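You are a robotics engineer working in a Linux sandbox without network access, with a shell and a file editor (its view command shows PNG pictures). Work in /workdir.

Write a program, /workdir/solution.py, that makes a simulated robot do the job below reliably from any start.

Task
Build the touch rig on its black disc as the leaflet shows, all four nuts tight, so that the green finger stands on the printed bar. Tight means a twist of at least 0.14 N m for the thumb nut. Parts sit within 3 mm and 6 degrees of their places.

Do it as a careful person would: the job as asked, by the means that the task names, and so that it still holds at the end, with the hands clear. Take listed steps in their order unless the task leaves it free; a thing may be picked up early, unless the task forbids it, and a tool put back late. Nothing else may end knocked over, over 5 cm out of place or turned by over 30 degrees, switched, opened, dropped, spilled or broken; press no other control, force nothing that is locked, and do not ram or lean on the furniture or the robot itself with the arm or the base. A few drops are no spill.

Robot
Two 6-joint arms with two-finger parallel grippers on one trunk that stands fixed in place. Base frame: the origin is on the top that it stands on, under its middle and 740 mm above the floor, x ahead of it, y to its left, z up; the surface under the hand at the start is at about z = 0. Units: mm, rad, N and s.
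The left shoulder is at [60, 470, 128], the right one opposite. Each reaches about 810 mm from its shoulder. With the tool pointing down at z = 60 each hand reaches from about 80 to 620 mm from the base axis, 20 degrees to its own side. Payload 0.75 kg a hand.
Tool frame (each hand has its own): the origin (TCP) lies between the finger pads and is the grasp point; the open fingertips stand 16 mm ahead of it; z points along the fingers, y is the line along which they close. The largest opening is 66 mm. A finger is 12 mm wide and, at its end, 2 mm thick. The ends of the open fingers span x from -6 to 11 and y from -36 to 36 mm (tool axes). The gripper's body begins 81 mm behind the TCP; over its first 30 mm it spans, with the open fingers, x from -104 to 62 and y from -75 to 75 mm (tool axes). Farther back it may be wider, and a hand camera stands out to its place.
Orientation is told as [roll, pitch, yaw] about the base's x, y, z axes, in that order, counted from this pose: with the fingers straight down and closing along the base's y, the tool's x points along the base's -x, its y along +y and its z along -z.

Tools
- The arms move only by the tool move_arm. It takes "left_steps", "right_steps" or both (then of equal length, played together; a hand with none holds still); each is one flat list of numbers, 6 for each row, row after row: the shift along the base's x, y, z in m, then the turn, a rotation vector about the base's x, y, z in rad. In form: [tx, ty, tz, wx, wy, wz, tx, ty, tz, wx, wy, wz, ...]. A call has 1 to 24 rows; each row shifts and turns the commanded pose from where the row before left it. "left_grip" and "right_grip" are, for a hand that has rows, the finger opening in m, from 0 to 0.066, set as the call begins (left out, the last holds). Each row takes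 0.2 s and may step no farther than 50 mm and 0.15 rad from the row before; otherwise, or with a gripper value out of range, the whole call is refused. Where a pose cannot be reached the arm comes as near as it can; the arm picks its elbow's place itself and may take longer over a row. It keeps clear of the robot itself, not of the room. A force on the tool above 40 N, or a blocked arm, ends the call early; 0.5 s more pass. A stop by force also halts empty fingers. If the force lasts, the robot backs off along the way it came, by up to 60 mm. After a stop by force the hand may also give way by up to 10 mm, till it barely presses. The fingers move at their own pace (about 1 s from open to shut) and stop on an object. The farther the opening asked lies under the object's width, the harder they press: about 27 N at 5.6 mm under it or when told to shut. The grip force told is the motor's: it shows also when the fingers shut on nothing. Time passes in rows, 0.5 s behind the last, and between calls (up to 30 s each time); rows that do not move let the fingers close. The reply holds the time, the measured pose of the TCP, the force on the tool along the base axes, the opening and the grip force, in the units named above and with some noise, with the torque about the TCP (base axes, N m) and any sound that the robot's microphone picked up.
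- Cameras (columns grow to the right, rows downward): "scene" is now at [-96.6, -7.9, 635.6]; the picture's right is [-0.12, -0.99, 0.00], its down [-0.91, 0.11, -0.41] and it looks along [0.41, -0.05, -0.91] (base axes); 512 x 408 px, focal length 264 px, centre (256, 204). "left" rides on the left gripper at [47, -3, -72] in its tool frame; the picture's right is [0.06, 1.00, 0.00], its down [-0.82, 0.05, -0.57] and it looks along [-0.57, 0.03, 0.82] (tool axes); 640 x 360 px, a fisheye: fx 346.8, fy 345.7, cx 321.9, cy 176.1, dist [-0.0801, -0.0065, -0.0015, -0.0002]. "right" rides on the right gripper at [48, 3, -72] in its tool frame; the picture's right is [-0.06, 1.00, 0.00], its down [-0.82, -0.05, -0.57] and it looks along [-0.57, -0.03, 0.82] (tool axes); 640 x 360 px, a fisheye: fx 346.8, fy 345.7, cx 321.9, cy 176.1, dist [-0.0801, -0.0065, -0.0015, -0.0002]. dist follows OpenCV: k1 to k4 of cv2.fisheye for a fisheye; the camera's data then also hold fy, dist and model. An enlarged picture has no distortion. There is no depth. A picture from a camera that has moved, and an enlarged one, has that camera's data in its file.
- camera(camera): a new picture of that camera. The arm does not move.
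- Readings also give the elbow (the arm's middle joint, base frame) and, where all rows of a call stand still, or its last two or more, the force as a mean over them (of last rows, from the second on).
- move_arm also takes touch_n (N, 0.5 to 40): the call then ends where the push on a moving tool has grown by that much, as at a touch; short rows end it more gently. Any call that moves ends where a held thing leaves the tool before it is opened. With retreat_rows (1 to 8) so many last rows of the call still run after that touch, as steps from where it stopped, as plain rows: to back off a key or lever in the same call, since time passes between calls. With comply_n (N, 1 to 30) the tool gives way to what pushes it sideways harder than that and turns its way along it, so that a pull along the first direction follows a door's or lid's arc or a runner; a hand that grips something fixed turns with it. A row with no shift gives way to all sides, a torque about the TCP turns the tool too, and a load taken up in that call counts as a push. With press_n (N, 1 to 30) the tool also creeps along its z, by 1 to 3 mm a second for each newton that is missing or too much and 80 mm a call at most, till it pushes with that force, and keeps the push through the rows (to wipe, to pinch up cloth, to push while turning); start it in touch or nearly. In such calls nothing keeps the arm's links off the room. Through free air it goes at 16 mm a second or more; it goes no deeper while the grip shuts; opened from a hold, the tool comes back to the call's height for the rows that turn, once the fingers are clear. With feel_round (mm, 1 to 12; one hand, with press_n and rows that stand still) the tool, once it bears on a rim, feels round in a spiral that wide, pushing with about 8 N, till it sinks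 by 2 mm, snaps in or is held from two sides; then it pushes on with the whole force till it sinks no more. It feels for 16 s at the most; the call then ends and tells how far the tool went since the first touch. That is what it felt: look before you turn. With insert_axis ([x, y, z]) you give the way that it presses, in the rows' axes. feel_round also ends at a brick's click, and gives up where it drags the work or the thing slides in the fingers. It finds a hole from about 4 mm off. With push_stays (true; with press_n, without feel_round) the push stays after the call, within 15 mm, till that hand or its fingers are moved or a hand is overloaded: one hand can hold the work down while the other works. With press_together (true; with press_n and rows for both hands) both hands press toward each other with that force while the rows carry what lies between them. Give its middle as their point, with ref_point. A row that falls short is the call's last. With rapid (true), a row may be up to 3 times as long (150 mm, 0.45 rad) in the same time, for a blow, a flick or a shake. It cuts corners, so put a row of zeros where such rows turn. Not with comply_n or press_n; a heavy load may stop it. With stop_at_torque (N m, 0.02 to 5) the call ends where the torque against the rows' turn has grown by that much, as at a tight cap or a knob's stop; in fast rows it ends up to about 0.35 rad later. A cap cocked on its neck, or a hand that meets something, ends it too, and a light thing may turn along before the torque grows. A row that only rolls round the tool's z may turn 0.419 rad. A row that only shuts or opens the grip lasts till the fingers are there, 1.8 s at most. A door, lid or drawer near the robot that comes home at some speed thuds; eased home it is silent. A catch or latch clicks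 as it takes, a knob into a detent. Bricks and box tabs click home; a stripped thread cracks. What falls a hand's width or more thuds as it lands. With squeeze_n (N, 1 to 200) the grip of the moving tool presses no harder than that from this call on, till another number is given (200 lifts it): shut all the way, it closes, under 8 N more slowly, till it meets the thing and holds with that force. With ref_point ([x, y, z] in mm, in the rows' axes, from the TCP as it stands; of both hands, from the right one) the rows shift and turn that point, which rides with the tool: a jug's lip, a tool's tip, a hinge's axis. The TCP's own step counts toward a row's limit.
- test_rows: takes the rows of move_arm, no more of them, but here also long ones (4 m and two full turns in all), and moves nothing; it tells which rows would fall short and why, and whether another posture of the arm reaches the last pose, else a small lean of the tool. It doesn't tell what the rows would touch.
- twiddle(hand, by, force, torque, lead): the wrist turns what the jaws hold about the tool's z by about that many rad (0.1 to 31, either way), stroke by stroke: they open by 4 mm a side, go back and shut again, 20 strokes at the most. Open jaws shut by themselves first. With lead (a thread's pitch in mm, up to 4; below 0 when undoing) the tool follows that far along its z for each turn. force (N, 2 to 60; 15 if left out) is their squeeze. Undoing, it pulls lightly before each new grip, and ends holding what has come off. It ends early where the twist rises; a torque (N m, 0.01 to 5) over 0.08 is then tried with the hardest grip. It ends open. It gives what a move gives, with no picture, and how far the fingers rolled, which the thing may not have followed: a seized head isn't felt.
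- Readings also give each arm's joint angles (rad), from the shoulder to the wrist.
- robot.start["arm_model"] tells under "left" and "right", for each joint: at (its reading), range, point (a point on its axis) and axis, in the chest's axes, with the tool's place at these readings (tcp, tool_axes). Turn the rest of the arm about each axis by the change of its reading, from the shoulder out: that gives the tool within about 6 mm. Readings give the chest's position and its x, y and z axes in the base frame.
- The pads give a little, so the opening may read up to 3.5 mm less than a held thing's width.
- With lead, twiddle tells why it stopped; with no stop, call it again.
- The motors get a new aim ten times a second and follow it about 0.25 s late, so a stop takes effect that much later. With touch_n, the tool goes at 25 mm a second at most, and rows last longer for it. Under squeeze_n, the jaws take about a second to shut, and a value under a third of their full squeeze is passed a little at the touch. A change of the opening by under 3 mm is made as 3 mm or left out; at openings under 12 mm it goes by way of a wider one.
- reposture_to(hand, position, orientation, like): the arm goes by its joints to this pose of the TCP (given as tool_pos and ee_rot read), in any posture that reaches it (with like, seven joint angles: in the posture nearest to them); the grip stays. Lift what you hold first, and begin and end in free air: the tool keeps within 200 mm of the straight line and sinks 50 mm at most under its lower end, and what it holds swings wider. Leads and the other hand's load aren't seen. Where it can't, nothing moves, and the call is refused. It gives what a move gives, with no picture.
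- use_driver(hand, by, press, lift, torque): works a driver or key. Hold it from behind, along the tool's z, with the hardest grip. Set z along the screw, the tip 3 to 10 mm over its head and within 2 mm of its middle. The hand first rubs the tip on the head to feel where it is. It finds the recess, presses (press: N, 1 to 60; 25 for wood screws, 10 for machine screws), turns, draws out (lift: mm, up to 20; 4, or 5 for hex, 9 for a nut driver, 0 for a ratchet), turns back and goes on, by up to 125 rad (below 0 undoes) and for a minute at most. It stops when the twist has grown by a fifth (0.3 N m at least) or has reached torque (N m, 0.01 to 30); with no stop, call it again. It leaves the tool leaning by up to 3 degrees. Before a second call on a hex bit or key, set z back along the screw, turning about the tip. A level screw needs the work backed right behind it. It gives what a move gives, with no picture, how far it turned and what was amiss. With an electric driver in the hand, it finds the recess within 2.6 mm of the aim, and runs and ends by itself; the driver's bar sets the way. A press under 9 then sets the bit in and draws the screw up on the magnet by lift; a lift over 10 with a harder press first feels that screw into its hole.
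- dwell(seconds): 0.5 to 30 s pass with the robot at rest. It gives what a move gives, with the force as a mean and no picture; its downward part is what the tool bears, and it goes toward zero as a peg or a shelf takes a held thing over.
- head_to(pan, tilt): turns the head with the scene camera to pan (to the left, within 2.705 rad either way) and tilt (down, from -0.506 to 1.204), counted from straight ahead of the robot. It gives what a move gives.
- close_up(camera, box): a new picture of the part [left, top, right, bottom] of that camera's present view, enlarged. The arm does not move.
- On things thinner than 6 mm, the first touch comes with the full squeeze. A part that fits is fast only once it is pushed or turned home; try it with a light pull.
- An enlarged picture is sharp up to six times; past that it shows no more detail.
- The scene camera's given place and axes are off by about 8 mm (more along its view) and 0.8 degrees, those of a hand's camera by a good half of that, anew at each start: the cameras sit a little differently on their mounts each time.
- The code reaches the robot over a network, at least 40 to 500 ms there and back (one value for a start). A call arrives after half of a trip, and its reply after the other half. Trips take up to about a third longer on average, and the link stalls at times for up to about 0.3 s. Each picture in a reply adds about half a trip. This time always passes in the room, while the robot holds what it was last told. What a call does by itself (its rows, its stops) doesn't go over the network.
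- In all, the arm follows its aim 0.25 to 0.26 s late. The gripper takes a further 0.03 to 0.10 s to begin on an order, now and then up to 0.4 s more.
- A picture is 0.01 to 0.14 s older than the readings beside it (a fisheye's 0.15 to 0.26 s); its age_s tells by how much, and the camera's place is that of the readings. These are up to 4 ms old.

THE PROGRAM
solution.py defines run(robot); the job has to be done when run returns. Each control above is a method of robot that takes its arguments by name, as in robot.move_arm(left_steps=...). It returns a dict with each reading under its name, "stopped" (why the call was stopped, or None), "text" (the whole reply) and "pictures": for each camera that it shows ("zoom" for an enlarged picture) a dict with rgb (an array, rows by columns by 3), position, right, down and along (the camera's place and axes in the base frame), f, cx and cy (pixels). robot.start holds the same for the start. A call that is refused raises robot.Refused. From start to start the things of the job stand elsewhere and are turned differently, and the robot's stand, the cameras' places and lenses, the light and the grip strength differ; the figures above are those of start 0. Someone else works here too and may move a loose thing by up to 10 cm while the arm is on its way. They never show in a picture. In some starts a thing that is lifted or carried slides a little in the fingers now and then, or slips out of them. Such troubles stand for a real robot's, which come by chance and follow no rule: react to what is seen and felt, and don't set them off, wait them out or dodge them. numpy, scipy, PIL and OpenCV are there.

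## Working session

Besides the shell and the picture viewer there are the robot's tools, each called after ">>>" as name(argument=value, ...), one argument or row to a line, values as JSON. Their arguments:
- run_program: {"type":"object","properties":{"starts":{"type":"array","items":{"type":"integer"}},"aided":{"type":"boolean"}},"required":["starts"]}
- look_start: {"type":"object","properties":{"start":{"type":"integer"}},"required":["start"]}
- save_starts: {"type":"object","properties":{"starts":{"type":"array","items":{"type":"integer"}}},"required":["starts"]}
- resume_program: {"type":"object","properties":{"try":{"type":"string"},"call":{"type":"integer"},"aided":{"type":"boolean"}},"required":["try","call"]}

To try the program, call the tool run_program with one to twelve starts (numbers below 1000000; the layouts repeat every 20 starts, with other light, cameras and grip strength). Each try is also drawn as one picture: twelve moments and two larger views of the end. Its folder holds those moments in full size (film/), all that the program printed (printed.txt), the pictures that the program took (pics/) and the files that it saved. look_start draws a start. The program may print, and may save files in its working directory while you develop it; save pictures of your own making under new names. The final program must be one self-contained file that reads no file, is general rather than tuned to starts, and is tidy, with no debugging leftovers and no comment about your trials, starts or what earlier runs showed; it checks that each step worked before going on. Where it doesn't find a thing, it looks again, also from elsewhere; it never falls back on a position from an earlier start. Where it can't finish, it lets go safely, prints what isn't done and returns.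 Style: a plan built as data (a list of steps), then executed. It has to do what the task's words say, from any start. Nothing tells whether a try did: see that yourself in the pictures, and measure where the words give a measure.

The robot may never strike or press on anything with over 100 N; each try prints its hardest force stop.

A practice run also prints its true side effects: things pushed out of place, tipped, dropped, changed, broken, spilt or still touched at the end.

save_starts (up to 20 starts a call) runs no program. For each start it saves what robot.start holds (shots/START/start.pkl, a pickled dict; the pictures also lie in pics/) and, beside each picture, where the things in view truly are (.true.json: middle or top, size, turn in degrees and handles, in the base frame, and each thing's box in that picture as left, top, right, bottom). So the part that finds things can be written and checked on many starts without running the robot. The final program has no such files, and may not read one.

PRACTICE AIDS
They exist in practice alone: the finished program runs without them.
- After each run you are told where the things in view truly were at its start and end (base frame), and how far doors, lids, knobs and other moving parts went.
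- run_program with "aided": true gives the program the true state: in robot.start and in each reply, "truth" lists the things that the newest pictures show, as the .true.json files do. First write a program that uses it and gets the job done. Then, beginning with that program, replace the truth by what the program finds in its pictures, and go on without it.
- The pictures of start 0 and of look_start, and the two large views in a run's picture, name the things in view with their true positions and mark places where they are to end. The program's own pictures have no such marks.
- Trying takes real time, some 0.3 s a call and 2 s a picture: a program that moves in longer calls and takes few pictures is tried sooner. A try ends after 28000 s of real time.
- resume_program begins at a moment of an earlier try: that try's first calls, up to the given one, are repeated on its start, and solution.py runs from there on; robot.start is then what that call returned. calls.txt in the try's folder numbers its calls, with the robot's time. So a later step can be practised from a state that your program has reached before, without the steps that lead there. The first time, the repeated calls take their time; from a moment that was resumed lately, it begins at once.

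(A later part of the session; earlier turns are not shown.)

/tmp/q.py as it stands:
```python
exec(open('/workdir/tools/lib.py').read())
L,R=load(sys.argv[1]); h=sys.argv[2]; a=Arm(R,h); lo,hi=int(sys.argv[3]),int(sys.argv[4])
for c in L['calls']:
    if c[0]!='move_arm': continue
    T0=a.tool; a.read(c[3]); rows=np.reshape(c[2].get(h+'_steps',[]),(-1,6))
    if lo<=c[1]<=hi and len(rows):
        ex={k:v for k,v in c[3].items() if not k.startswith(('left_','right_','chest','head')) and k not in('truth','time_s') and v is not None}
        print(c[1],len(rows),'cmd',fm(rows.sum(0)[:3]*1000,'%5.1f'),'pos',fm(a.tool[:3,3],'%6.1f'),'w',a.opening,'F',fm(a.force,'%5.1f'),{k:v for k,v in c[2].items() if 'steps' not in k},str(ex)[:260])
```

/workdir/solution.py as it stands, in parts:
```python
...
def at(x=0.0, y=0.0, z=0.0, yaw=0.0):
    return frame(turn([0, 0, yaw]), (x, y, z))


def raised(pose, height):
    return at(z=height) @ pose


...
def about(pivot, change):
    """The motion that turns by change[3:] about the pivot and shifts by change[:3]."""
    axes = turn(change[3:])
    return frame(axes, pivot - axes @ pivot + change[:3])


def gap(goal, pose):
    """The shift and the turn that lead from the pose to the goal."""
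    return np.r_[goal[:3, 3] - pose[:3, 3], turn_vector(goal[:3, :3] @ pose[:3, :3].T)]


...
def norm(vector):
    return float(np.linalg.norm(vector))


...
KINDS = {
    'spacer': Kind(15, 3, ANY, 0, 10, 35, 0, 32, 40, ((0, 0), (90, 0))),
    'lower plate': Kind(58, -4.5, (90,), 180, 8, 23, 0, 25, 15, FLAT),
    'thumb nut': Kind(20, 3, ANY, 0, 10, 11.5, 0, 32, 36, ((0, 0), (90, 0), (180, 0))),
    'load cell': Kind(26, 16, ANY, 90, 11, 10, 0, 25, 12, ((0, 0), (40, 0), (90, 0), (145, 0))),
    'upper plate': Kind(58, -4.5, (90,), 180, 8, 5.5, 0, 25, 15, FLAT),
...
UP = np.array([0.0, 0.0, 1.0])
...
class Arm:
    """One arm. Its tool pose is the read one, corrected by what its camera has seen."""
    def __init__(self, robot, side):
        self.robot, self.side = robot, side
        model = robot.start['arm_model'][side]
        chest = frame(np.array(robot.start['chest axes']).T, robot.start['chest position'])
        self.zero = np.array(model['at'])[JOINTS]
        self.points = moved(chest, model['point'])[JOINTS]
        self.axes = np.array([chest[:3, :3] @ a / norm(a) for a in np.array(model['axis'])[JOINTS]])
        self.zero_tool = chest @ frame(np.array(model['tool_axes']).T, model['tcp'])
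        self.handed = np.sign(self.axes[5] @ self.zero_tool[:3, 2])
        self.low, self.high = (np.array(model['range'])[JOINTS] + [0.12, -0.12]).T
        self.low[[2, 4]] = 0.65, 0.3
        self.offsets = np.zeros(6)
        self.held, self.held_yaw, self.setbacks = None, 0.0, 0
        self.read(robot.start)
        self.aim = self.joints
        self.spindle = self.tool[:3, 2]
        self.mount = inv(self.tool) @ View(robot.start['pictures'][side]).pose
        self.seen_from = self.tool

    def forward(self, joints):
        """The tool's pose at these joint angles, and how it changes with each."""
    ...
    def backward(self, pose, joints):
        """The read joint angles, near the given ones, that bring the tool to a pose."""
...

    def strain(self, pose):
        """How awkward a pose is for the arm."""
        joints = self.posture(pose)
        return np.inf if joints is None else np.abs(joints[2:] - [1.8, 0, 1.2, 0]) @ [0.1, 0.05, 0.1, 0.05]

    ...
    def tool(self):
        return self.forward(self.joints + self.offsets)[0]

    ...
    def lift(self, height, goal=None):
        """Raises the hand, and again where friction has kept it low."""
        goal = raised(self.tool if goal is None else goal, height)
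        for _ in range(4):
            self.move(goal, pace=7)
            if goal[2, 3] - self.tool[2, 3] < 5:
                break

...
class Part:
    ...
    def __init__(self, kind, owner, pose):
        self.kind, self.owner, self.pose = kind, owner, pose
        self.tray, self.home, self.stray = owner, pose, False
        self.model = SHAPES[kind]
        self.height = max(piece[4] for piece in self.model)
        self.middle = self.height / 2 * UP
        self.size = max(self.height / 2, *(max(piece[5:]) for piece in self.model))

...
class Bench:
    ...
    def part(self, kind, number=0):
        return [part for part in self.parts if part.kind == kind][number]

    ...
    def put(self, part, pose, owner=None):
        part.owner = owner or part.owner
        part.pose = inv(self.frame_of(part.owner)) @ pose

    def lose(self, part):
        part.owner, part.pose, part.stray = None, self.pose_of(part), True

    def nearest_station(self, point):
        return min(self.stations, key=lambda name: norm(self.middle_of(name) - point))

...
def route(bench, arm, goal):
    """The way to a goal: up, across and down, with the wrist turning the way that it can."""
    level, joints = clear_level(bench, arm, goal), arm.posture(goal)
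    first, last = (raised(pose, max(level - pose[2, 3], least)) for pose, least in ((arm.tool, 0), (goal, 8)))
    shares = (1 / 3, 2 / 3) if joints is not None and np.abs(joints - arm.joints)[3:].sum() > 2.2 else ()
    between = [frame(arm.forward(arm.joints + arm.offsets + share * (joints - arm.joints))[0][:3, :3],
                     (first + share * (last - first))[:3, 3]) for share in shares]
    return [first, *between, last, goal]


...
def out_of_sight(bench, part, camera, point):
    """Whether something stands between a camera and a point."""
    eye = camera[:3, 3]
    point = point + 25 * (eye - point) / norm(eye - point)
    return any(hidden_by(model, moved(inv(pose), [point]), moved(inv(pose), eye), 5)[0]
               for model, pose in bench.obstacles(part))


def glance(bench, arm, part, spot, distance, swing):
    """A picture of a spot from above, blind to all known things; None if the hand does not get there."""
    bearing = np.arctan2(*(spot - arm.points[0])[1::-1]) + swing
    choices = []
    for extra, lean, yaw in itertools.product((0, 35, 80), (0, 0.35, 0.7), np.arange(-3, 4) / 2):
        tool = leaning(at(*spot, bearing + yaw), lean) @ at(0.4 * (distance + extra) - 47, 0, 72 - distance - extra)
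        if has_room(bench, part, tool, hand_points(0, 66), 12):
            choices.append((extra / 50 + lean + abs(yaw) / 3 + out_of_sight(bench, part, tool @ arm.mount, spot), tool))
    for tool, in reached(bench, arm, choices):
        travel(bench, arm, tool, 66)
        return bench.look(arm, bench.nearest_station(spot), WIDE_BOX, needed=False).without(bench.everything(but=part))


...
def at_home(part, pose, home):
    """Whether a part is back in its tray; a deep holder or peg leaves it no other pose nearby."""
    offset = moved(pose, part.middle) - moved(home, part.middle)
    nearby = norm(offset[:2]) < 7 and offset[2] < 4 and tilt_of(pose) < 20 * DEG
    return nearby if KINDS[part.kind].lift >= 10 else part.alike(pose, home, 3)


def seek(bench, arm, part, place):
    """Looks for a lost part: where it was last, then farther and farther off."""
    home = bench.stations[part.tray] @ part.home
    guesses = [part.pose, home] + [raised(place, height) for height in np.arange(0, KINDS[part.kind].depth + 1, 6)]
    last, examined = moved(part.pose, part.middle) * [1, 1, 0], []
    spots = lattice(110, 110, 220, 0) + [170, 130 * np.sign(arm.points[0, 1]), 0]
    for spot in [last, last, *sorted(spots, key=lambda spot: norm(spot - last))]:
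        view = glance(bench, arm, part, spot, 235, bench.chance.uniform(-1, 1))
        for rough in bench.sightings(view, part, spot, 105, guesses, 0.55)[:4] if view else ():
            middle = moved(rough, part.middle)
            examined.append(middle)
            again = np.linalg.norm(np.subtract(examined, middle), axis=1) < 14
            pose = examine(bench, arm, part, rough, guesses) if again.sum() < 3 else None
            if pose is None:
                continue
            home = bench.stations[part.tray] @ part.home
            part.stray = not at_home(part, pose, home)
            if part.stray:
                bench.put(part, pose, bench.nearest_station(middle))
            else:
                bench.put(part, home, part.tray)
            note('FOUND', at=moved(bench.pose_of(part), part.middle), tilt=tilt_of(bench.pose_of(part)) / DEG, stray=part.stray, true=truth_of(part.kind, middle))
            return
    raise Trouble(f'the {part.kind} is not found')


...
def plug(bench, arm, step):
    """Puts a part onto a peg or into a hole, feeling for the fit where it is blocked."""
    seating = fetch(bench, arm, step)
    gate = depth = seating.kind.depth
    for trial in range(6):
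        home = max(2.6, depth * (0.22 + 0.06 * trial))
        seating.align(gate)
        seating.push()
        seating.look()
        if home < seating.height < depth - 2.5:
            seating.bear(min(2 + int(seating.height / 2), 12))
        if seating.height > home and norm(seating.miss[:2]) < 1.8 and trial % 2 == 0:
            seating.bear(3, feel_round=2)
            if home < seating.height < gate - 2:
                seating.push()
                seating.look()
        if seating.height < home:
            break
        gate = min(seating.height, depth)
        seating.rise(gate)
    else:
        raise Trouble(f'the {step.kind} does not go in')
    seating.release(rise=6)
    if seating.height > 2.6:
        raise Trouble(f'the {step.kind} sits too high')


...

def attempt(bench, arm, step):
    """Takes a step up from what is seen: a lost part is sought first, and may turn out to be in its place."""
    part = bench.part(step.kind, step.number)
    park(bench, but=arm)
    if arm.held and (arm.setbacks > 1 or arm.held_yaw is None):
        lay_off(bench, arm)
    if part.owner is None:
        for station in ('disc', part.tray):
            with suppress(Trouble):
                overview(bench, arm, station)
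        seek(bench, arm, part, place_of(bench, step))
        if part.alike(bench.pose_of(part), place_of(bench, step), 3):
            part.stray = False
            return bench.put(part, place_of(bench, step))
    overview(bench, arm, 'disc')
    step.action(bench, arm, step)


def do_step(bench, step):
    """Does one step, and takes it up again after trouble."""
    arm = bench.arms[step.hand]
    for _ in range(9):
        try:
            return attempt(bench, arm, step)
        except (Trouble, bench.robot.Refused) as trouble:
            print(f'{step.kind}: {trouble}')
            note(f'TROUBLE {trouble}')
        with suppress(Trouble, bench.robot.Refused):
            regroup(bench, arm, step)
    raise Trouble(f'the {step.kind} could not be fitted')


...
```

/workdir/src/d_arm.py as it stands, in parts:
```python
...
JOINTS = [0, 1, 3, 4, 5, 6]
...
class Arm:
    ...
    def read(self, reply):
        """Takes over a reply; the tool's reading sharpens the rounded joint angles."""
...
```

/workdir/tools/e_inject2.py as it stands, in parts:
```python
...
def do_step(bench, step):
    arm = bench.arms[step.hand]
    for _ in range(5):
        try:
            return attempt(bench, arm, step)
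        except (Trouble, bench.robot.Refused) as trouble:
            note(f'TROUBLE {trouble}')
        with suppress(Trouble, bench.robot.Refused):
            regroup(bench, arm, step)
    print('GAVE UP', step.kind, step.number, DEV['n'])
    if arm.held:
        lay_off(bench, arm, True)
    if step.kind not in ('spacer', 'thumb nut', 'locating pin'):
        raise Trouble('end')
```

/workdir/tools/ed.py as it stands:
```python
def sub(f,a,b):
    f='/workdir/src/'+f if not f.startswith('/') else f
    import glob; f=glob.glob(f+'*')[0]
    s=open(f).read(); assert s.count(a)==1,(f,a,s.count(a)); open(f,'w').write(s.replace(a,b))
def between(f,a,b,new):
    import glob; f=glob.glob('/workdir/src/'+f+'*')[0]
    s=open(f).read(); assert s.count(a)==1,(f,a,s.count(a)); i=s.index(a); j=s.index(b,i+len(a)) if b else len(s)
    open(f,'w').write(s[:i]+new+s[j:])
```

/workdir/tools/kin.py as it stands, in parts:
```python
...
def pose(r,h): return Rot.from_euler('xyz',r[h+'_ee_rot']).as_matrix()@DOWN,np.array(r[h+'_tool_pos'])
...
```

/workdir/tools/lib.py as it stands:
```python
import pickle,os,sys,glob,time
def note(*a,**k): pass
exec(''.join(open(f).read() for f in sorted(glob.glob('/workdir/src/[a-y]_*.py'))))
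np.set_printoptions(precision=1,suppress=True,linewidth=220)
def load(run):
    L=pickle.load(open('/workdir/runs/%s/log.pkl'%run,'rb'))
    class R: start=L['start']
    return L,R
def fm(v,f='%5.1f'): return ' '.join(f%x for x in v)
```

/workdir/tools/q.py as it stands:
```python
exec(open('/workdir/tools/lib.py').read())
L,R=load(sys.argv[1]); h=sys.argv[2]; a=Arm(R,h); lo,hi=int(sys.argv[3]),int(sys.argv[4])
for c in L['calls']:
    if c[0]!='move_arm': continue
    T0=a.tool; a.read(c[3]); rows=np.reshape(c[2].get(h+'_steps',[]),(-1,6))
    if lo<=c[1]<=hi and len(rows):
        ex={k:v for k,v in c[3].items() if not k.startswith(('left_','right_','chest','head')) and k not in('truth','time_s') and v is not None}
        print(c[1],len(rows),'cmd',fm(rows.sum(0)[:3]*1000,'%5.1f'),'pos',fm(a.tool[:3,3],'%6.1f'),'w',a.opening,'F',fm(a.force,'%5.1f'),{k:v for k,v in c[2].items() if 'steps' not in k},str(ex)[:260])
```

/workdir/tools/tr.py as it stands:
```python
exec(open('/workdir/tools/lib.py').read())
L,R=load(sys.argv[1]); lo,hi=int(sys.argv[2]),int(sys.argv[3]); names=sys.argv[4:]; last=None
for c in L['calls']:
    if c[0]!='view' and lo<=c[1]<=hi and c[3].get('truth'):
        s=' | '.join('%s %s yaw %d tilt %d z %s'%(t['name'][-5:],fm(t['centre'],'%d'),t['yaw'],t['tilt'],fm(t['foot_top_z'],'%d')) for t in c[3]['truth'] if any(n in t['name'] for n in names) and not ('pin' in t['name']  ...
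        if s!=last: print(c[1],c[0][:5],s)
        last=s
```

```bash
cd /workdir && sed -i "s/and v is not None}/and v is not None and 'allow a turn' not in k}/" tools/q.py; python3 tools/q.py 038_start58 right 584 600 | cut -c1-420; echo; python3 tools/q.py 038_start52 right 1005 1014 | cut -c1-420; echo; python3 tools/q.py 038_start40 right 656 662 | cut -c1-330;  python3 tools/q.py 038_start40 right 738 752 | cut -c1-330; python3 tools/tr.py 038_start40 735 755 post; echo; python3 tools/q.py 038_start41 right 705 718 | cut -c1-330
```

```text
584 2 cmd  -1.4   0.8  -1.6 pos  242.8  -35.8   67.2 w 24.1 F   5.7  16.0   0.8 {} {}
585 2 cmd  -1.3   0.7  -1.3 pos  242.8  -35.7   67.1 w 24.1 F   8.3  22.6   3.8 {} {}
586 2 cmd  -1.3   0.5  -1.2 pos  242.7  -35.6   67.1 w 23.7 F   8.1  23.3   4.4 {} {}
587 2 cmd  -0.9   0.3  -1.2 pos  242.7  -35.4   67.1 w 23.7 F   4.5   8.8   3.6 {} {}
588 1 cmd   0.0   0.0   0.0 pos  241.2  -34.0   65.9 w 12.9 F   6.5  21.1   4.6 {'squeeze_n': 200, 'right_grip': 0.0} {}
590 5 cmd   3.7   2.2  29.3 pos  241.2  -31.9   82.3 w 12.9 F  -0.6  -0.2  -8.9 {} {}
591 24 cmd  12.9 -17.8 125.8 pos  240.3  -31.8  152.9 w 12.9 F  -7.4 -25.8  -6.7 {} {'right hand out of reach, approached as far as the arm can': 'row 6 (row 6: joint 5 at its end (1 is at the shoulder); short by 10.0 mm and 0.0 rad)'}
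592 1 cmd   0.0   0.0   0.0 pos  240.3  -31.7  153.1 w 12.9 F  -7.0 -24.3  -6.4 {'squeeze_n': 200, 'right_grip': 0.0} {}
593 8 cmd -12.0 -14.8  54.5 pos  240.3  -31.8  152.8 w 12.9 F  -0.9  -4.6   0.0 {} {'right hand out of reach, approached as far as the arm can': 'row 2 (row 2: joint 5 at its end (1 is at the shoulder); short by 4.0 mm and 0.0 rad)'}
594 24 cmd -17.4  -3.2  62.1 pos  240.0  -33.0  150.6 w 12.9 F   2.3   5.9   2.7 {} {'right hand out of reach, approached as far as the arm can': 'row 2 (row 2: joint 5 at its end (1 is at the shoulder); short by 7.0 mm and 0.0 rad)'}
595 24 cmd  39.6 -244.4  75.2 pos  240.5  -34.1  147.7 w 12.9 F  -7.9 -25.3  -6.4 {} {'right hand out of reach, approached as far as the arm can': 'row 2 (row 2: joint 5 at its end (1 is at the shoulder); short by 7.0 mm and 0.0 rad)'}
596 1 cmd   0.0   0.0   0.0 pos  240.5  -34.1  147.6 w 12.9 F  -7.1 -22.2  -5.8 {'squeeze_n': 200, 'right_grip': 0.0} {}
597 8 cmd  -7.1  -8.6  56.7 pos  240.2  -34.3  147.0 w 12.9 F  -4.6 -15.9  -3.3 {} {'right hand out of reach, approached as far as the arm can': 'row 2 (row 2: joint 5 at its end (1 is at the shoulder); short by 4.0 mm and 0.0 rad)'}

1012 21 cmd -23.2  71.8 -86.6 pos   33.3   51.4   78.3 w 65.5 F   0.1   1.8   3.1 {'right_grip': 0.066} {'right hand out of reach, approached as far as the arm can': "row 21 (row 21: the arm would meet the robot's body; short by 3.0 mm and 0.0 rad)"}
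1013 1 cmd   0.0   0.0   0.0 pos   33.3   51.3   78.0 w 65.5 F   1.2   1.7   3.5 {'squeeze_n': 200, 'right_grip': 0.066} {}
1014 8 cmd  -0.6  -0.7  65.4 pos   33.2   51.6  119.2 w 65.5 F   0.0  -0.6  -7.5 {} {}

656 2 cmd   0.4  -0.0  -3.7 pos  224.2 -401.4   47.8 w 23.5 F  -0.5   0.9   7.2 {} {}
658 4 cmd  -1.1  -0.2 -17.6 pos  223.2 -401.7   31.1 w 23.5 F  -0.1   0.3   6.6 {} {}
659 2 cmd   0.7   0.9  -4.7 pos  222.8 -400.8   28.1 w 23.2 F  -8.8  -1.8  20.5 {} {}
660 2 cmd   0.7   0.4  -2.9 pos  222.5 -400.7   26.5 w 23.5 F   2.4   2.8   0.1 {} {'stopped': 'stopped in row 2 (right hand): the force on the tool passed its limit at 40 N (the readings are from after the stop); the commanded pose is now the measured one', 'stops so far': '1, the hardest at 40 N', 'stopped in row 2 (right hand
661 1 cmd   0.0   0.0   0.0 pos  222.5 -400.9   26.5 w 33.5 F   2.1   3.0  -0.4 {'squeeze_n': 200, 'right_grip': 0.0335} {'stops so far': '1, the hardest at 40 N'}
662 8 cmd   3.1   0.1  59.5 pos  223.8 -401.1   81.0 w 33.5 F   3.5   0.5  -8.6 {} {'stops so far': '1, the hardest at 40 N'}
739 4 cmd   1.2  -2.0 -13.0 pos  223.5 -393.8   52.4 w 23.5 F  -1.3   1.3   6.2 {} {'stops so far': '2, the hardest at 40 N'}
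740 2 cmd   0.2   0.2  -3.3 pos  224.2 -394.3   49.4 w 23.5 F   2.1  -0.7   5.4 {} {'stops so far': '2, the hardest at 40 N'}
742 4 cmd  -1.5  -0.5 -18.7 pos  222.9 -394.8   30.8 w 23.5 F   0.2  -0.4   6.5 {} {'stops so far': '2, the hardest at 40 N'}
743 2 cmd   0.7   0.1  -4.3 pos  222.9 -394.5   26.5 w 23.5 F  -1.3   0.7   6.7 {} {'stops so far': '2, the hardest at 40 N'}
744 2 cmd   0.8  -0.0  -1.1 pos  223.8 -395.2   25.3 w 23.5 F  -0.9   1.0   6.8 {} {'stops so far': '2, the hardest at 40 N'}
745 1 cmd   0.0   0.0   0.0 pos  223.4 -395.2   24.9 w 13.0 F  -2.2  -1.2  10.4 {'squeeze_n': 200, 'right_grip': 0.0} {'stops so far': '2, the hardest at 40 N'}
747 5 cmd   6.7   3.1  28.4 pos  225.7 -394.2   46.1 w 13.2 F   2.1   2.7 -11.7 {} {'stops so far': '2, the hardest at 40 N'}
749 24 cmd -32.1  91.8  64.1 pos  196.3 -304.3  114.1 w 0.0 F   1.2   3.9   0.3 {} {'stopped': 'stopped in row 24 (right hand): the held thing left the tool; the commanded pose is now the measured one', 'stops so far': '2, the hardest at 40 N', 'stopped in row 24 (right hand)': 'the held thing left the tool; the commanded pose i
750 1 cmd   0.0   0.0   0.0 pos  196.3 -304.4  114.1 w 0.0 F   0.9   3.5  -0.3 {'squeeze_n': 200, 'right_grip': 0.0} {'stops so far': '2, the hardest at 40 N'}
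751 1 cmd   0.0   0.0   0.0 pos  196.4 -304.6  114.1 w 10.0 F   2.4   1.7  -0.4 {'squeeze_n': 200, 'right_grip': 0.01} {'stops so far': '2, the hardest at 40 N'}
752 8 cmd   1.5  -0.3  60.2 pos  197.7 -304.6  168.8 w 10.0 F   2.3   0.8  -7.6 {} {'stops so far': '2, the hardest at 40 N'}
735 test_  post 197 -397 13 yaw -170 tilt 92 z -1 27
745 move_  post 197 -397 13 yaw 156 tilt 92 z -1 28
747 move_  post 199 -395 33 yaw 179 tilt 95 z 16 51
748 test_  post 199 -395 34 yaw -180 tilt 96 z 16 52
749 move_  post 203 -330 72 yaw 75 tilt 50 z 21 122

705 6 cmd  -1.5  -1.2  70.5 pos  132.4 -348.9  182.9 w 18.6 F   1.8   1.5  -7.6 {} {}
706 2 cmd   0.3   0.5  18.7 pos  132.8 -349.6  203.0 w 25.6 F  -4.0  -2.4  -7.1 {'right_grip': 0.026} {}
707 1 cmd   0.0   0.0   0.0 pos  132.6 -349.8  203.9 w 0.0 F  -1.6  -2.7  -6.1 {'squeeze_n': 200, 'right_grip': 0.0} {}
708 1 cmd   0.0   0.0   0.0 pos  132.9 -349.9  204.2 w 9.9 F  -4.1  -1.5  -7.8 {'squeeze_n': 200, 'right_grip': 0.01} {}
709 4 cmd   1.2   1.3  17.2 pos  133.5 -347.1  220.9 w 9.9 F  -3.7  -4.2  -9.2 {} {}
710 24 cmd  54.8 339.1 -47.0 pos  191.1   -9.3  170.5 w 9.9 F  -4.6 -18.0  -7.0 {} {}
711 3 cmd  -0.6  -1.9 -12.2 pos  190.9   -8.4  163.3 w 9.9 F   0.5   3.0   6.5 {} {}
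713 19 cmd -27.8 -271.4  12.8 pos  161.6 -280.0  179.0 w 9.9 F   2.3   4.4   6.6 {} {}
716 17 cmd -163.9 -65.7 -87.0 pos    0.7 -342.8  101.1 w 65.9 F  -8.7   4.8  -2.5 {'right_grip': 0.066} {'stopped': "stopped in row 15 (right hand): the arm was blocked (arm near the robot's body); the commanded pose is now the measured one", 'stops so far': 1, 'stopped in row 15 (right hand)': "the arm was blocked (arm near the
717 1 cmd   0.0   0.0   0.0 pos    1.1 -342.6  101.0 w 65.9 F  -6.5   4.9  -1.1 {'squeeze_n': 200, 'right_grip': 0.066} {'stops so far': 1}
718 8 cmd  -0.4   1.7  58.1 pos    2.6 -341.5  155.1 w 65.9 F   0.0   0.2  -8.6 {} {'stops so far': 1}
```

```bash
cd /workdir && awk '$1>=688 && $1<=760' runs/038_start52/notes.txt | grep -v "^[0-9]* [0-9]*s look" | cut -c1-170 | head -24; echo; awk '$1>=408 && $1<=470' runs/038_start47/notes.txt | grep -v "^[0-9]* [0-9]*s look" | cut -c1-170 | head -16; cat > /tmp/m.py <<'E'
exec(open('/workdir/tools/lib.py').read())
m={'left':[], 'right':[]}
for d in sorted(glob.glob('/workdir/runs/032*')):
    L,R=load(os.path.basename(d))
    for h in m:
        rg=np.array(L['start']['arm_model'][h]['range'])[JOINTS]
        q=np.array([np.array(c[3][h+'_joint angles'])[JOINTS] for c in L['calls'] if c[0]=='move_arm'])
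        m[h].append(np.r_[(q-rg[:,0]).min(0),(rg[:,1]-q).min(0)])
for h in m: print(h,np.min(m[h],0).round(2))
print(rg.T)
L,R=load('038_start58'); print([c[3]['right_joint angles'] for c in L['calls'] if c[0]=='move_arm' and c[1] in (590,591,595)])
E
python3 /tmp/m.py
```

```text
688 1332s DROP at=[161.7 -351.4 66.4] share=0.03
688 1332s TROUBLE injected
690 1335s LOST test finger
699 1356s match stray best=[(1.5, 0.66, [162.0, -352.0, 39.0], 7), (1.4, 0.65, [161.0, -353.0, 39.0], 5)]
702 1368s match stray best=[(1.1, 0.6, [161.0, -354.0, 40.0], 3), (0.5, 0.55, [163.0, -355.0, 40.0], 4)]
705 1378s match stray best=[(1.7, 0.68, [161.0, -352.0, 38.0], 4), (1.6, 0.69, [163.0, -351.0, 37.0], 7)]
708 1389s match stray best=[(1.0, 0.59, [162.0, -354.0, 38.0], 3), (0.8, 0.58, [162.0, -354.0, 38.0], 4)]
711 1400s match stray best=[(2.6, 0.78, [164.0, -360.0, 37.0], 6), (2.6, 0.78, [164.0, -360.0, 37.0], 7)]
715 1419s match stray best=[(1.8, 0.77, [19.0, -260.0, -11.0], 63), (1.1, 0.71, [23.0, -260.0, -7.0], 72)]
718 1429s match stray best=[(0.0, 0, [33.0, -264.0, -20.0], 100), (0.0, 0, [31.0, -265.0, -15.0], 102)]
721 1438s match stray best=[(1.4, 0.65, [161.0, -355.0, 38.0], 2), (1.3, 0.7, [89.0, -166.0, -15.0], 91)]
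724 1449s match stray best=[(1.1, 0.62, [360.0, -273.0, -6.0], 97), (1.0, 0.61, [353.0, -276.0, 5.0], 101)]
727 1459s match stray best=[(1.0, 0.58, [367.0, -280.0, 3.0], 83), (0.6, 0.55, [367.0, -280.0, 5.0], 84)]
730 1465s match stray best=[(1.8, 0.63, [366.0, -280.0, 5.0], 85), (1.3, 0.61, [370.0, -281.0, 1.0], 82)]
733 1472s match stray best=[(1.2, 0.59, [366.0, -280.0, 5.0], 84), (0.8, 0.57, [369.0, -280.0, 2.0], 84)]
736 1483s match stray best=[(1.7, 0.66, [23.0, -279.0, 36.0], 179), (0.7, 0.57, [24.0, -275.0, 31.0], 177)]
739 1493s match stray best=[(1.7, 0.64, [18.0, -285.0, 28.0], 163), (1.3, 0.64, [21.0, -277.0, 22.0], 165)]
743 1506s match stray best=[(2.2, 0.72, [29.0, -286.0, 25.0], 168), (2.0, 0.7, [28.0, -285.0, 24.0], 167)]
743 1506s agree merits=[0.18 -0.98] supports=[0.51 0.42] d=[-29.2 -5.1 -4.9] r=[1.43 -29.4 1.16] tilt=162.59
743 1506s agree merits=[1.20 -4.1] supports=[0.63 0.00] d=[8.1 -2.20 12.0] r=[-9.6 2.46 -1.87] tilt=164.80
743 1506s agree merits=[-0.62 2.19] supports=[0.43 0.72] d=[-15.5 5.7 0.37] r=[-5.5 -24.0 1.05] tilt=167.67
747 1520s match stray best=[(0.6, 0.61, [34.0, -258.0, -11.0], 72), (0.5, 0.69, [28.0, -268.0, -3.0], 92)]
751 1532s match stray best=[(1.0, 0.6, [360.0, -276.0, -2.0], 94), (0.8, 0.57, [352.0, -277.0, 8.0], 95)]
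754 1544s match stray best=[(1.4, 0.68, [225.0, -92.0, -3.0], 82), (1.2, 0.72, [205.0, -92.0, -6.0], 88)]

408 773s DROP at=[219.4 -232.1 56.2] share=0.04
408 773s TROUBLE injected
410 776s LOST locating pin
418 797s match stray best=[(0.9, 0.64, [248.0, -148.0, -7.0], 51), (0.7, 0.63, [222.0, -229.0, 19.0], 3)]
421 811s match stray best=[(0.7, 0.61, [223.0, -232.0, 17.0], 4), (0.6, 0.59, [221.0, -232.0, 18.0], 3)]
425 825s match stray best=[(0.4, 0.57, [187.0, -144.0, 30.0], 60), (0.1, 0.51, [227.0, -216.0, 15.0], 23)]
428 840s match stray best=[(0.4, 0.59, [183.0, -134.0, 7.0], 105), (0.4, 0.56, [184.0, -135.0, -4.0], 75)]
432 854s match stray best=[(1.2, 0.77, [221.0, -227.0, 14.0], 5), (1.0, 0.72, [222.0, -226.0, 12.0], 2)]
436 873s match stray best=[(1.0, 0.62, [219.0, -231.0, 24.0], 2), (0.3, 0.53, [234.0, -236.0, 15.0], 59)]
440 889s match stray best=[(1.7, 0.89, [215.0, -225.0, 11.0], 7), (1.3, 0.68, [219.0, -231.0, 20.0], 7)]
440 889s agree merits=[0.32 1.56] supports=[0.54 0.71] d=[2.72 -1.07 -0.54] r=[1.21 -1.72 -2.67] tilt=2.39
440 889s agree merits=[0.80 1.40] supports=[0.70 0.73] d=[5.9 8.9 -2.30] r=[29.1 -3.4 -12.5] tilt=6.92
440 889s agree merits=[0.22 1.38] supports=[0.53 0.70] d=[4.1 -2.05 1.79] r=[0.12 -3.6 3.4] tilt=6.87
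444 904s match stray best=[(1.2, 0.64, [219.0, -231.0, 23.0], 1), (0.0, 0.5, [234.0, -233.0, 9.0], 78)]
448 918s match stray best=[(2.3, 0.93, [218.0, -217.0, 7.0], 32), (2.3, 0.86, [219.0, -227.0, 15.0], 1)]
448 918s agree merits=[0.13 1.77] supports=[0.52 0.76] d=[4.0 -4.0 4.5] r=[-0.39 -5.4 -7.2] tilt=1.37
left [3.5 1.3 0.2 2.9 2.4 0.1 1.2 0.3 0.4 2.9 0.3 0.3]
right [3.4 1.1 0.7 2.7 2.6 0.3 1.4 0.6 0.5 3.  0.3 0.1]
[[-3.1 -1.8  0.  -3.1 -1.8 -3.1]
 [ 3.1  1.2  3.1  3.1  2.2  3.1]]
[[1.283, 0.859, 0.0, 0.803, -0.271, 1.969, -0.599], [1.283, 0.859, 0.0, 0.564, -0.304, 2.189, -0.67], [1.283, 0.864, 0.0, 0.579, -0.309, 2.189, -0.674]]
```

```bash
cd /workdir && cat > /tmp/e.py <<'E'
exec(open('/workdir/tools/ed.py').read())
sub('d_','''        self.low, self.high = (np.array(model['range'])[JOINTS] + [0.12, -0.12]).T
''','''        self.ends = (np.array(model['range'])[JOINTS] + [0.06, -0.06]).T
        self.low, self.high = self.ends + [[0.06], [-0.06]]
''')
sub('d_','''    def strain(self, pose):''','''    def eased(self, pose):
        """A pose near the present one, as far as the joints' ranges allow it."""
        return self.forward(np.clip(self.backward(pose, self.joints), *self.ends) + self.offsets)[0]

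    def strain(self, pose):''')
sub('d_','''goal = raised(self.tool if goal is None else goal, height)''','''goal = self.eased(raised(self.tool if goal is None else goal, height))''')
sub('f_','return [first, *between, last, goal]','return [arm.eased(first), *between, last, goal]')
sub('g_','''            choices.append((extra / 50 + lean + abs(yaw) / 3 + out_of_sight(bench, part, tool @ arm.mount, spot), tool))
''','''            hidden, by_trunk = out_of_sight(bench, part, tool @ arm.mount, spot), max(70 - tool[0, 3], 0)
            choices.append((extra / 50 + lean + abs(yaw) / 3 + hidden + by_trunk / 50, tool))
''')
sub('e_','''        self.tray, self.home, self.stray = owner, pose, False
''','''        self.tray, self.home, self.stray = owner, pose, False
        self.has_holder = KINDS[kind].lift >= 10
''')
sub('e_','''    def lose(self, part):''','''    def home_of(self, part):
        return self.stations[part.tray] @ part.home

    def put_home(self, part):
        part.owner, part.pose, part.stray = part.tray, part.home, False

    def lose(self, part):''')
sub('g_','KINDS[part.kind].lift >= 10','part.has_holder')
sub('g_','''    home = bench.stations[part.tray] @ part.home
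    guesses = [part.pose, home] + [raised(place, height) for height in np.arange(0, KINDS[part.kind].depth + 1, 6)]
''','''    guesses = [part.pose, bench.home_of(part)]
    guesses += [raised(place, height) for height in np.arange(0, KINDS[part.kind].depth + 1, 6)]
''')
sub('g_','''            home = bench.stations[part.tray] @ part.home
            part.stray = not at_home(part, pose, home)
            if part.stray:
                bench.put(part, pose, bench.nearest_station(middle))
            else:
                bench.put(part, home, part.tray)
''','''            bench.put(part, pose, bench.nearest_station(middle))
            if at_home(part, pose, bench.home_of(part)):
                bench.put_home(part)
''')
sub('i_','''def attempt(bench, arm, step):
    """Takes a step up from what is seen: a lost part is sought first, and may turn out to be in its place."""
''','''def attempt(bench, arm, step, trial):
    """Takes a step up from what is seen.

    A part lost over its holder is first looked for in there. Any other is sought, and may turn out to be in its place.
    """
''')
sub('i_','''    if part.owner is None:
''','''    if trial == 1 and part.owner is None and part.has_holder and norm(gap(part.pose, bench.home_of(part))[:2]) < 15:
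        bench.put_home(part)
    if part.owner is None:
''')
sub('i_','''    for _ in range(9):
        try:
            return attempt(bench, arm, step)''','''    for trial in range(9):
        try:
            return attempt(bench, arm, step, trial)''')
for f in ('e_inject.py','e_inject2.py'):
    sub('/workdir/tools/'+f,'''    for _ in range(5):
        try:
            return attempt(bench, arm, step)''','''    for trial in range(6):
        try:
            return attempt(bench, arm, step, trial)''')
E
python3 /tmp/e.py; python3 tools/build.py final; awk 'length>120 {print FILENAME": "FNR": "length": "$0}' solution.py; python3 tools/lint.py
cat > /tmp/t.py <<'E'
exec(open('/workdir/tools/lib.py').read())
L,R=load('038_start58'); a=Arm(R,'right')
for n in (590,591):
  a.read([c[3] for c in L['calls'] if c[0]=='move_arm' and c[1]==n][0])
  for h in (20,55,90,130,180):
    g=raised(a.tool,h); e=a.eased(g); print(n,h,gap(e,g).round(2),a.backward(e,a.joints).round(2))
E
python3 /tmp/t.py
```

```text
unused in search {'row'}
once run
once numpy
undefined {'trouble'} 1807 lines
590 20 [-0. -0. -0.  0.  0. -0.] [ 1.3  0.8  0.8 -0.3  2.  -0.6]
590 55 [ 0.5  1.  -0.6  0.  -0.   0. ] [ 1.3  0.9  0.6 -0.3  2.1 -0.7]
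590 90 [ 17.   30.4 -12.3   0.2  -0.1   0.1] [ 1.3  0.9  0.3 -0.3  2.1 -0.7]
590 130 [ 21.1  38.1 -22.9   0.3  -0.1   0.1] [ 1.3  0.9  0.2 -0.4  2.1 -0.8]
590 180 [ 15.4  34.7 -38.5   0.3  -0.1   0.1] [ 1.3  0.9  0.2 -0.3  2.1 -0.8]
591 20 [ 13.8  25.5 -10.6   0.1  -0.1   0.1] [ 1.3  0.9  0.4 -0.3  2.1 -0.7]
591 55 [ 34.9  50.1 -54.    0.2  -0.1   0.1] [ 1.3  1.   0.3 -0.4  2.  -0.8]
591 90 [ 32.6  49.1 -63.1   0.3  -0.1   0.1] [ 1.3  0.9  0.3 -0.4  2.  -0.8]
591 130 [ 28.4  47.7 -77.7   0.3  -0.1   0.1] [ 1.3  0.9  0.3 -0.4  2.  -0.8]
591 180 [  22.8   45.9 -104.4    0.4   -0.1    0.1] [ 1.3  0.8  0.3 -0.3  2.  -0.8]
```

```bash
cd /workdir && cat > /tmp/e.py <<'E'
exec(open('/workdir/tools/ed.py').read())
sub('d_','''        self.ends = (np.array(model['range'])[JOINTS] + [0.06, -0.06]).T
        self.low, self.high = self.ends + [[0.06], [-0.06]]
''','''        self.low, self.high = (np.array(model['range'])[JOINTS] + [0.12, -0.12]).T
''')
between('d_','    def eased(','    def strain(','''    def eased(self, pose):
        """A pose above the present one, drawn in toward the shoulder if the reach or the wrist demands it."""
        for share in np.arange(0, 0.2, 0.02):
            nearer = at(*share * (self.points[0] - pose[:3, 3])[:2]) @ pose
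            joints = self.backward(nearer, self.joints)
            if joints[4] < self.high[4] and norm(gap(nearer, self.forward(joints + self.offsets)[0])) < 0.01:
                return nearer
        return pose

''')
E
python3 /tmp/e.py; python3 /tmp/t.py; python3 tools/build.py final; awk 'length>120 {print FILENAME": "FNR": "length": "$0}' solution.py; python3 tools/lint.py; grep -n "note(" solution.py; cp solution.py keep/solution_039.py; cp -r src keep/src_039
```

```text
590 20 [0. 0. 0. 0. 0. 0.] [ 1.3  0.8  0.8 -0.3  2.  -0.6]
590 55 [ -7.2 -17.5   0.    0.    0.    0. ] [ 1.3  0.7  0.8 -0.3  2.  -0.6]
590 90 [-18.1 -43.8   0.    0.    0.    0. ] [ 1.3  0.6  1.  -0.3  2.  -0.6]
590 130 [0. 0. 0. 0. 0. 0.] [ 1.3  0.9  0.2 -0.4  2.4 -0.8]
590 180 [0. 0. 0. 0. 0. 0.] [ 1.3  0.9  0.2 -0.3  2.5 -0.8]
591 20 [-14.4 -35.1   0.    0.    0.    0. ] [ 1.3  0.6  0.9 -0.3  2.1 -0.6]
591 55 [-28.8 -70.2   0.    0.    0.    0. ] [ 1.3  0.5  1.1 -0.3  2.1 -0.6]
591 90 [0. 0. 0. 0. 0. 0.] [ 1.3  1.  -0.  -0.4  2.6 -0.8]
591 130 [0. 0. 0. 0. 0. 0.] [ 1.3  1.  -0.  -0.4  2.7 -0.8]
591 180 [0. 0. 0. 0. 0. 0.] [ 1.3  0.9 -0.  -0.3  2.7 -0.8]
unused in search {'row'}
once run
once numpy
undefined {'trouble'} 1811 lines
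```

```bash
cd /workdir && cat > /tmp/e.py <<'E'
exec(open('/workdir/tools/ed.py').read())
between('d_','    def eased(','            joints = self.backward(nearer','''    def eased(self, pose):
        """A pose above the present one, drawn in and made more upright if the reach or the wrist demands it."""
        easier = np.r_[0.15 * (self.points[0] - pose[:3, 3])[:2], 0, np.cross(UP, pose[:3, 2])]
        for share in np.linspace(0, 1, 11):
            nearer = about(pose[:3, 3], share * easier) @ pose
''')
E
python3 /tmp/e.py; python3 /tmp/t.py; python3 tools/build.py final; awk 'length>120 {print FILENAME": "FNR": "length": "$0}' solution.py; python3 tools/lint.py; cp solution.py keep/solution_039.py; cp src/* keep/src_039/
```

```text
590 20 [0. 0. 0. 0. 0. 0.] [ 1.3  0.8  0.8 -0.3  2.  -0.6]
590 55 [-2.7 -6.6  0.   0.1  0.   0. ] [ 1.3  0.8  0.8 -0.3  2.  -0.6]
590 90 [ -5.4 -13.2  -0.    0.1   0.   -0. ] [ 1.3  0.7  0.8 -0.2  2.1 -0.6]
590 130 [-10.9 -26.3   0.    0.2   0.   -0. ] [ 1.2  0.6  0.9 -0.2  2.  -0.6]
590 180 [-16.3 -39.5   0.    0.3   0.1   0. ] [ 1.2  0.5  0.8 -0.1  2.1 -0.7]
591 20 [ -5.4 -13.2   0.    0.1   0.    0. ] [ 1.3  0.7  0.8 -0.2  2.  -0.6]
591 55 [-10.8 -26.3  -0.    0.2   0.   -0. ] [ 1.2  0.5  0.9 -0.2  2.  -0.6]
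591 90 [-13.5 -32.9   0.    0.2   0.1  -0. ] [ 1.2  0.5  0.8 -0.2  2.  -0.7]
591 130 [-18.9 -46.    0.    0.3   0.1  -0. ] [ 1.2  0.4  0.8 -0.1  2.1 -0.7]
591 180 [-27.  -65.8   0.    0.5   0.1  -0. ] [ 1.2  0.3  0.8 -0.   2.  -0.7]
unused in search {'row'}
once run
once numpy
undefined {'trouble'} 1812 lines
```

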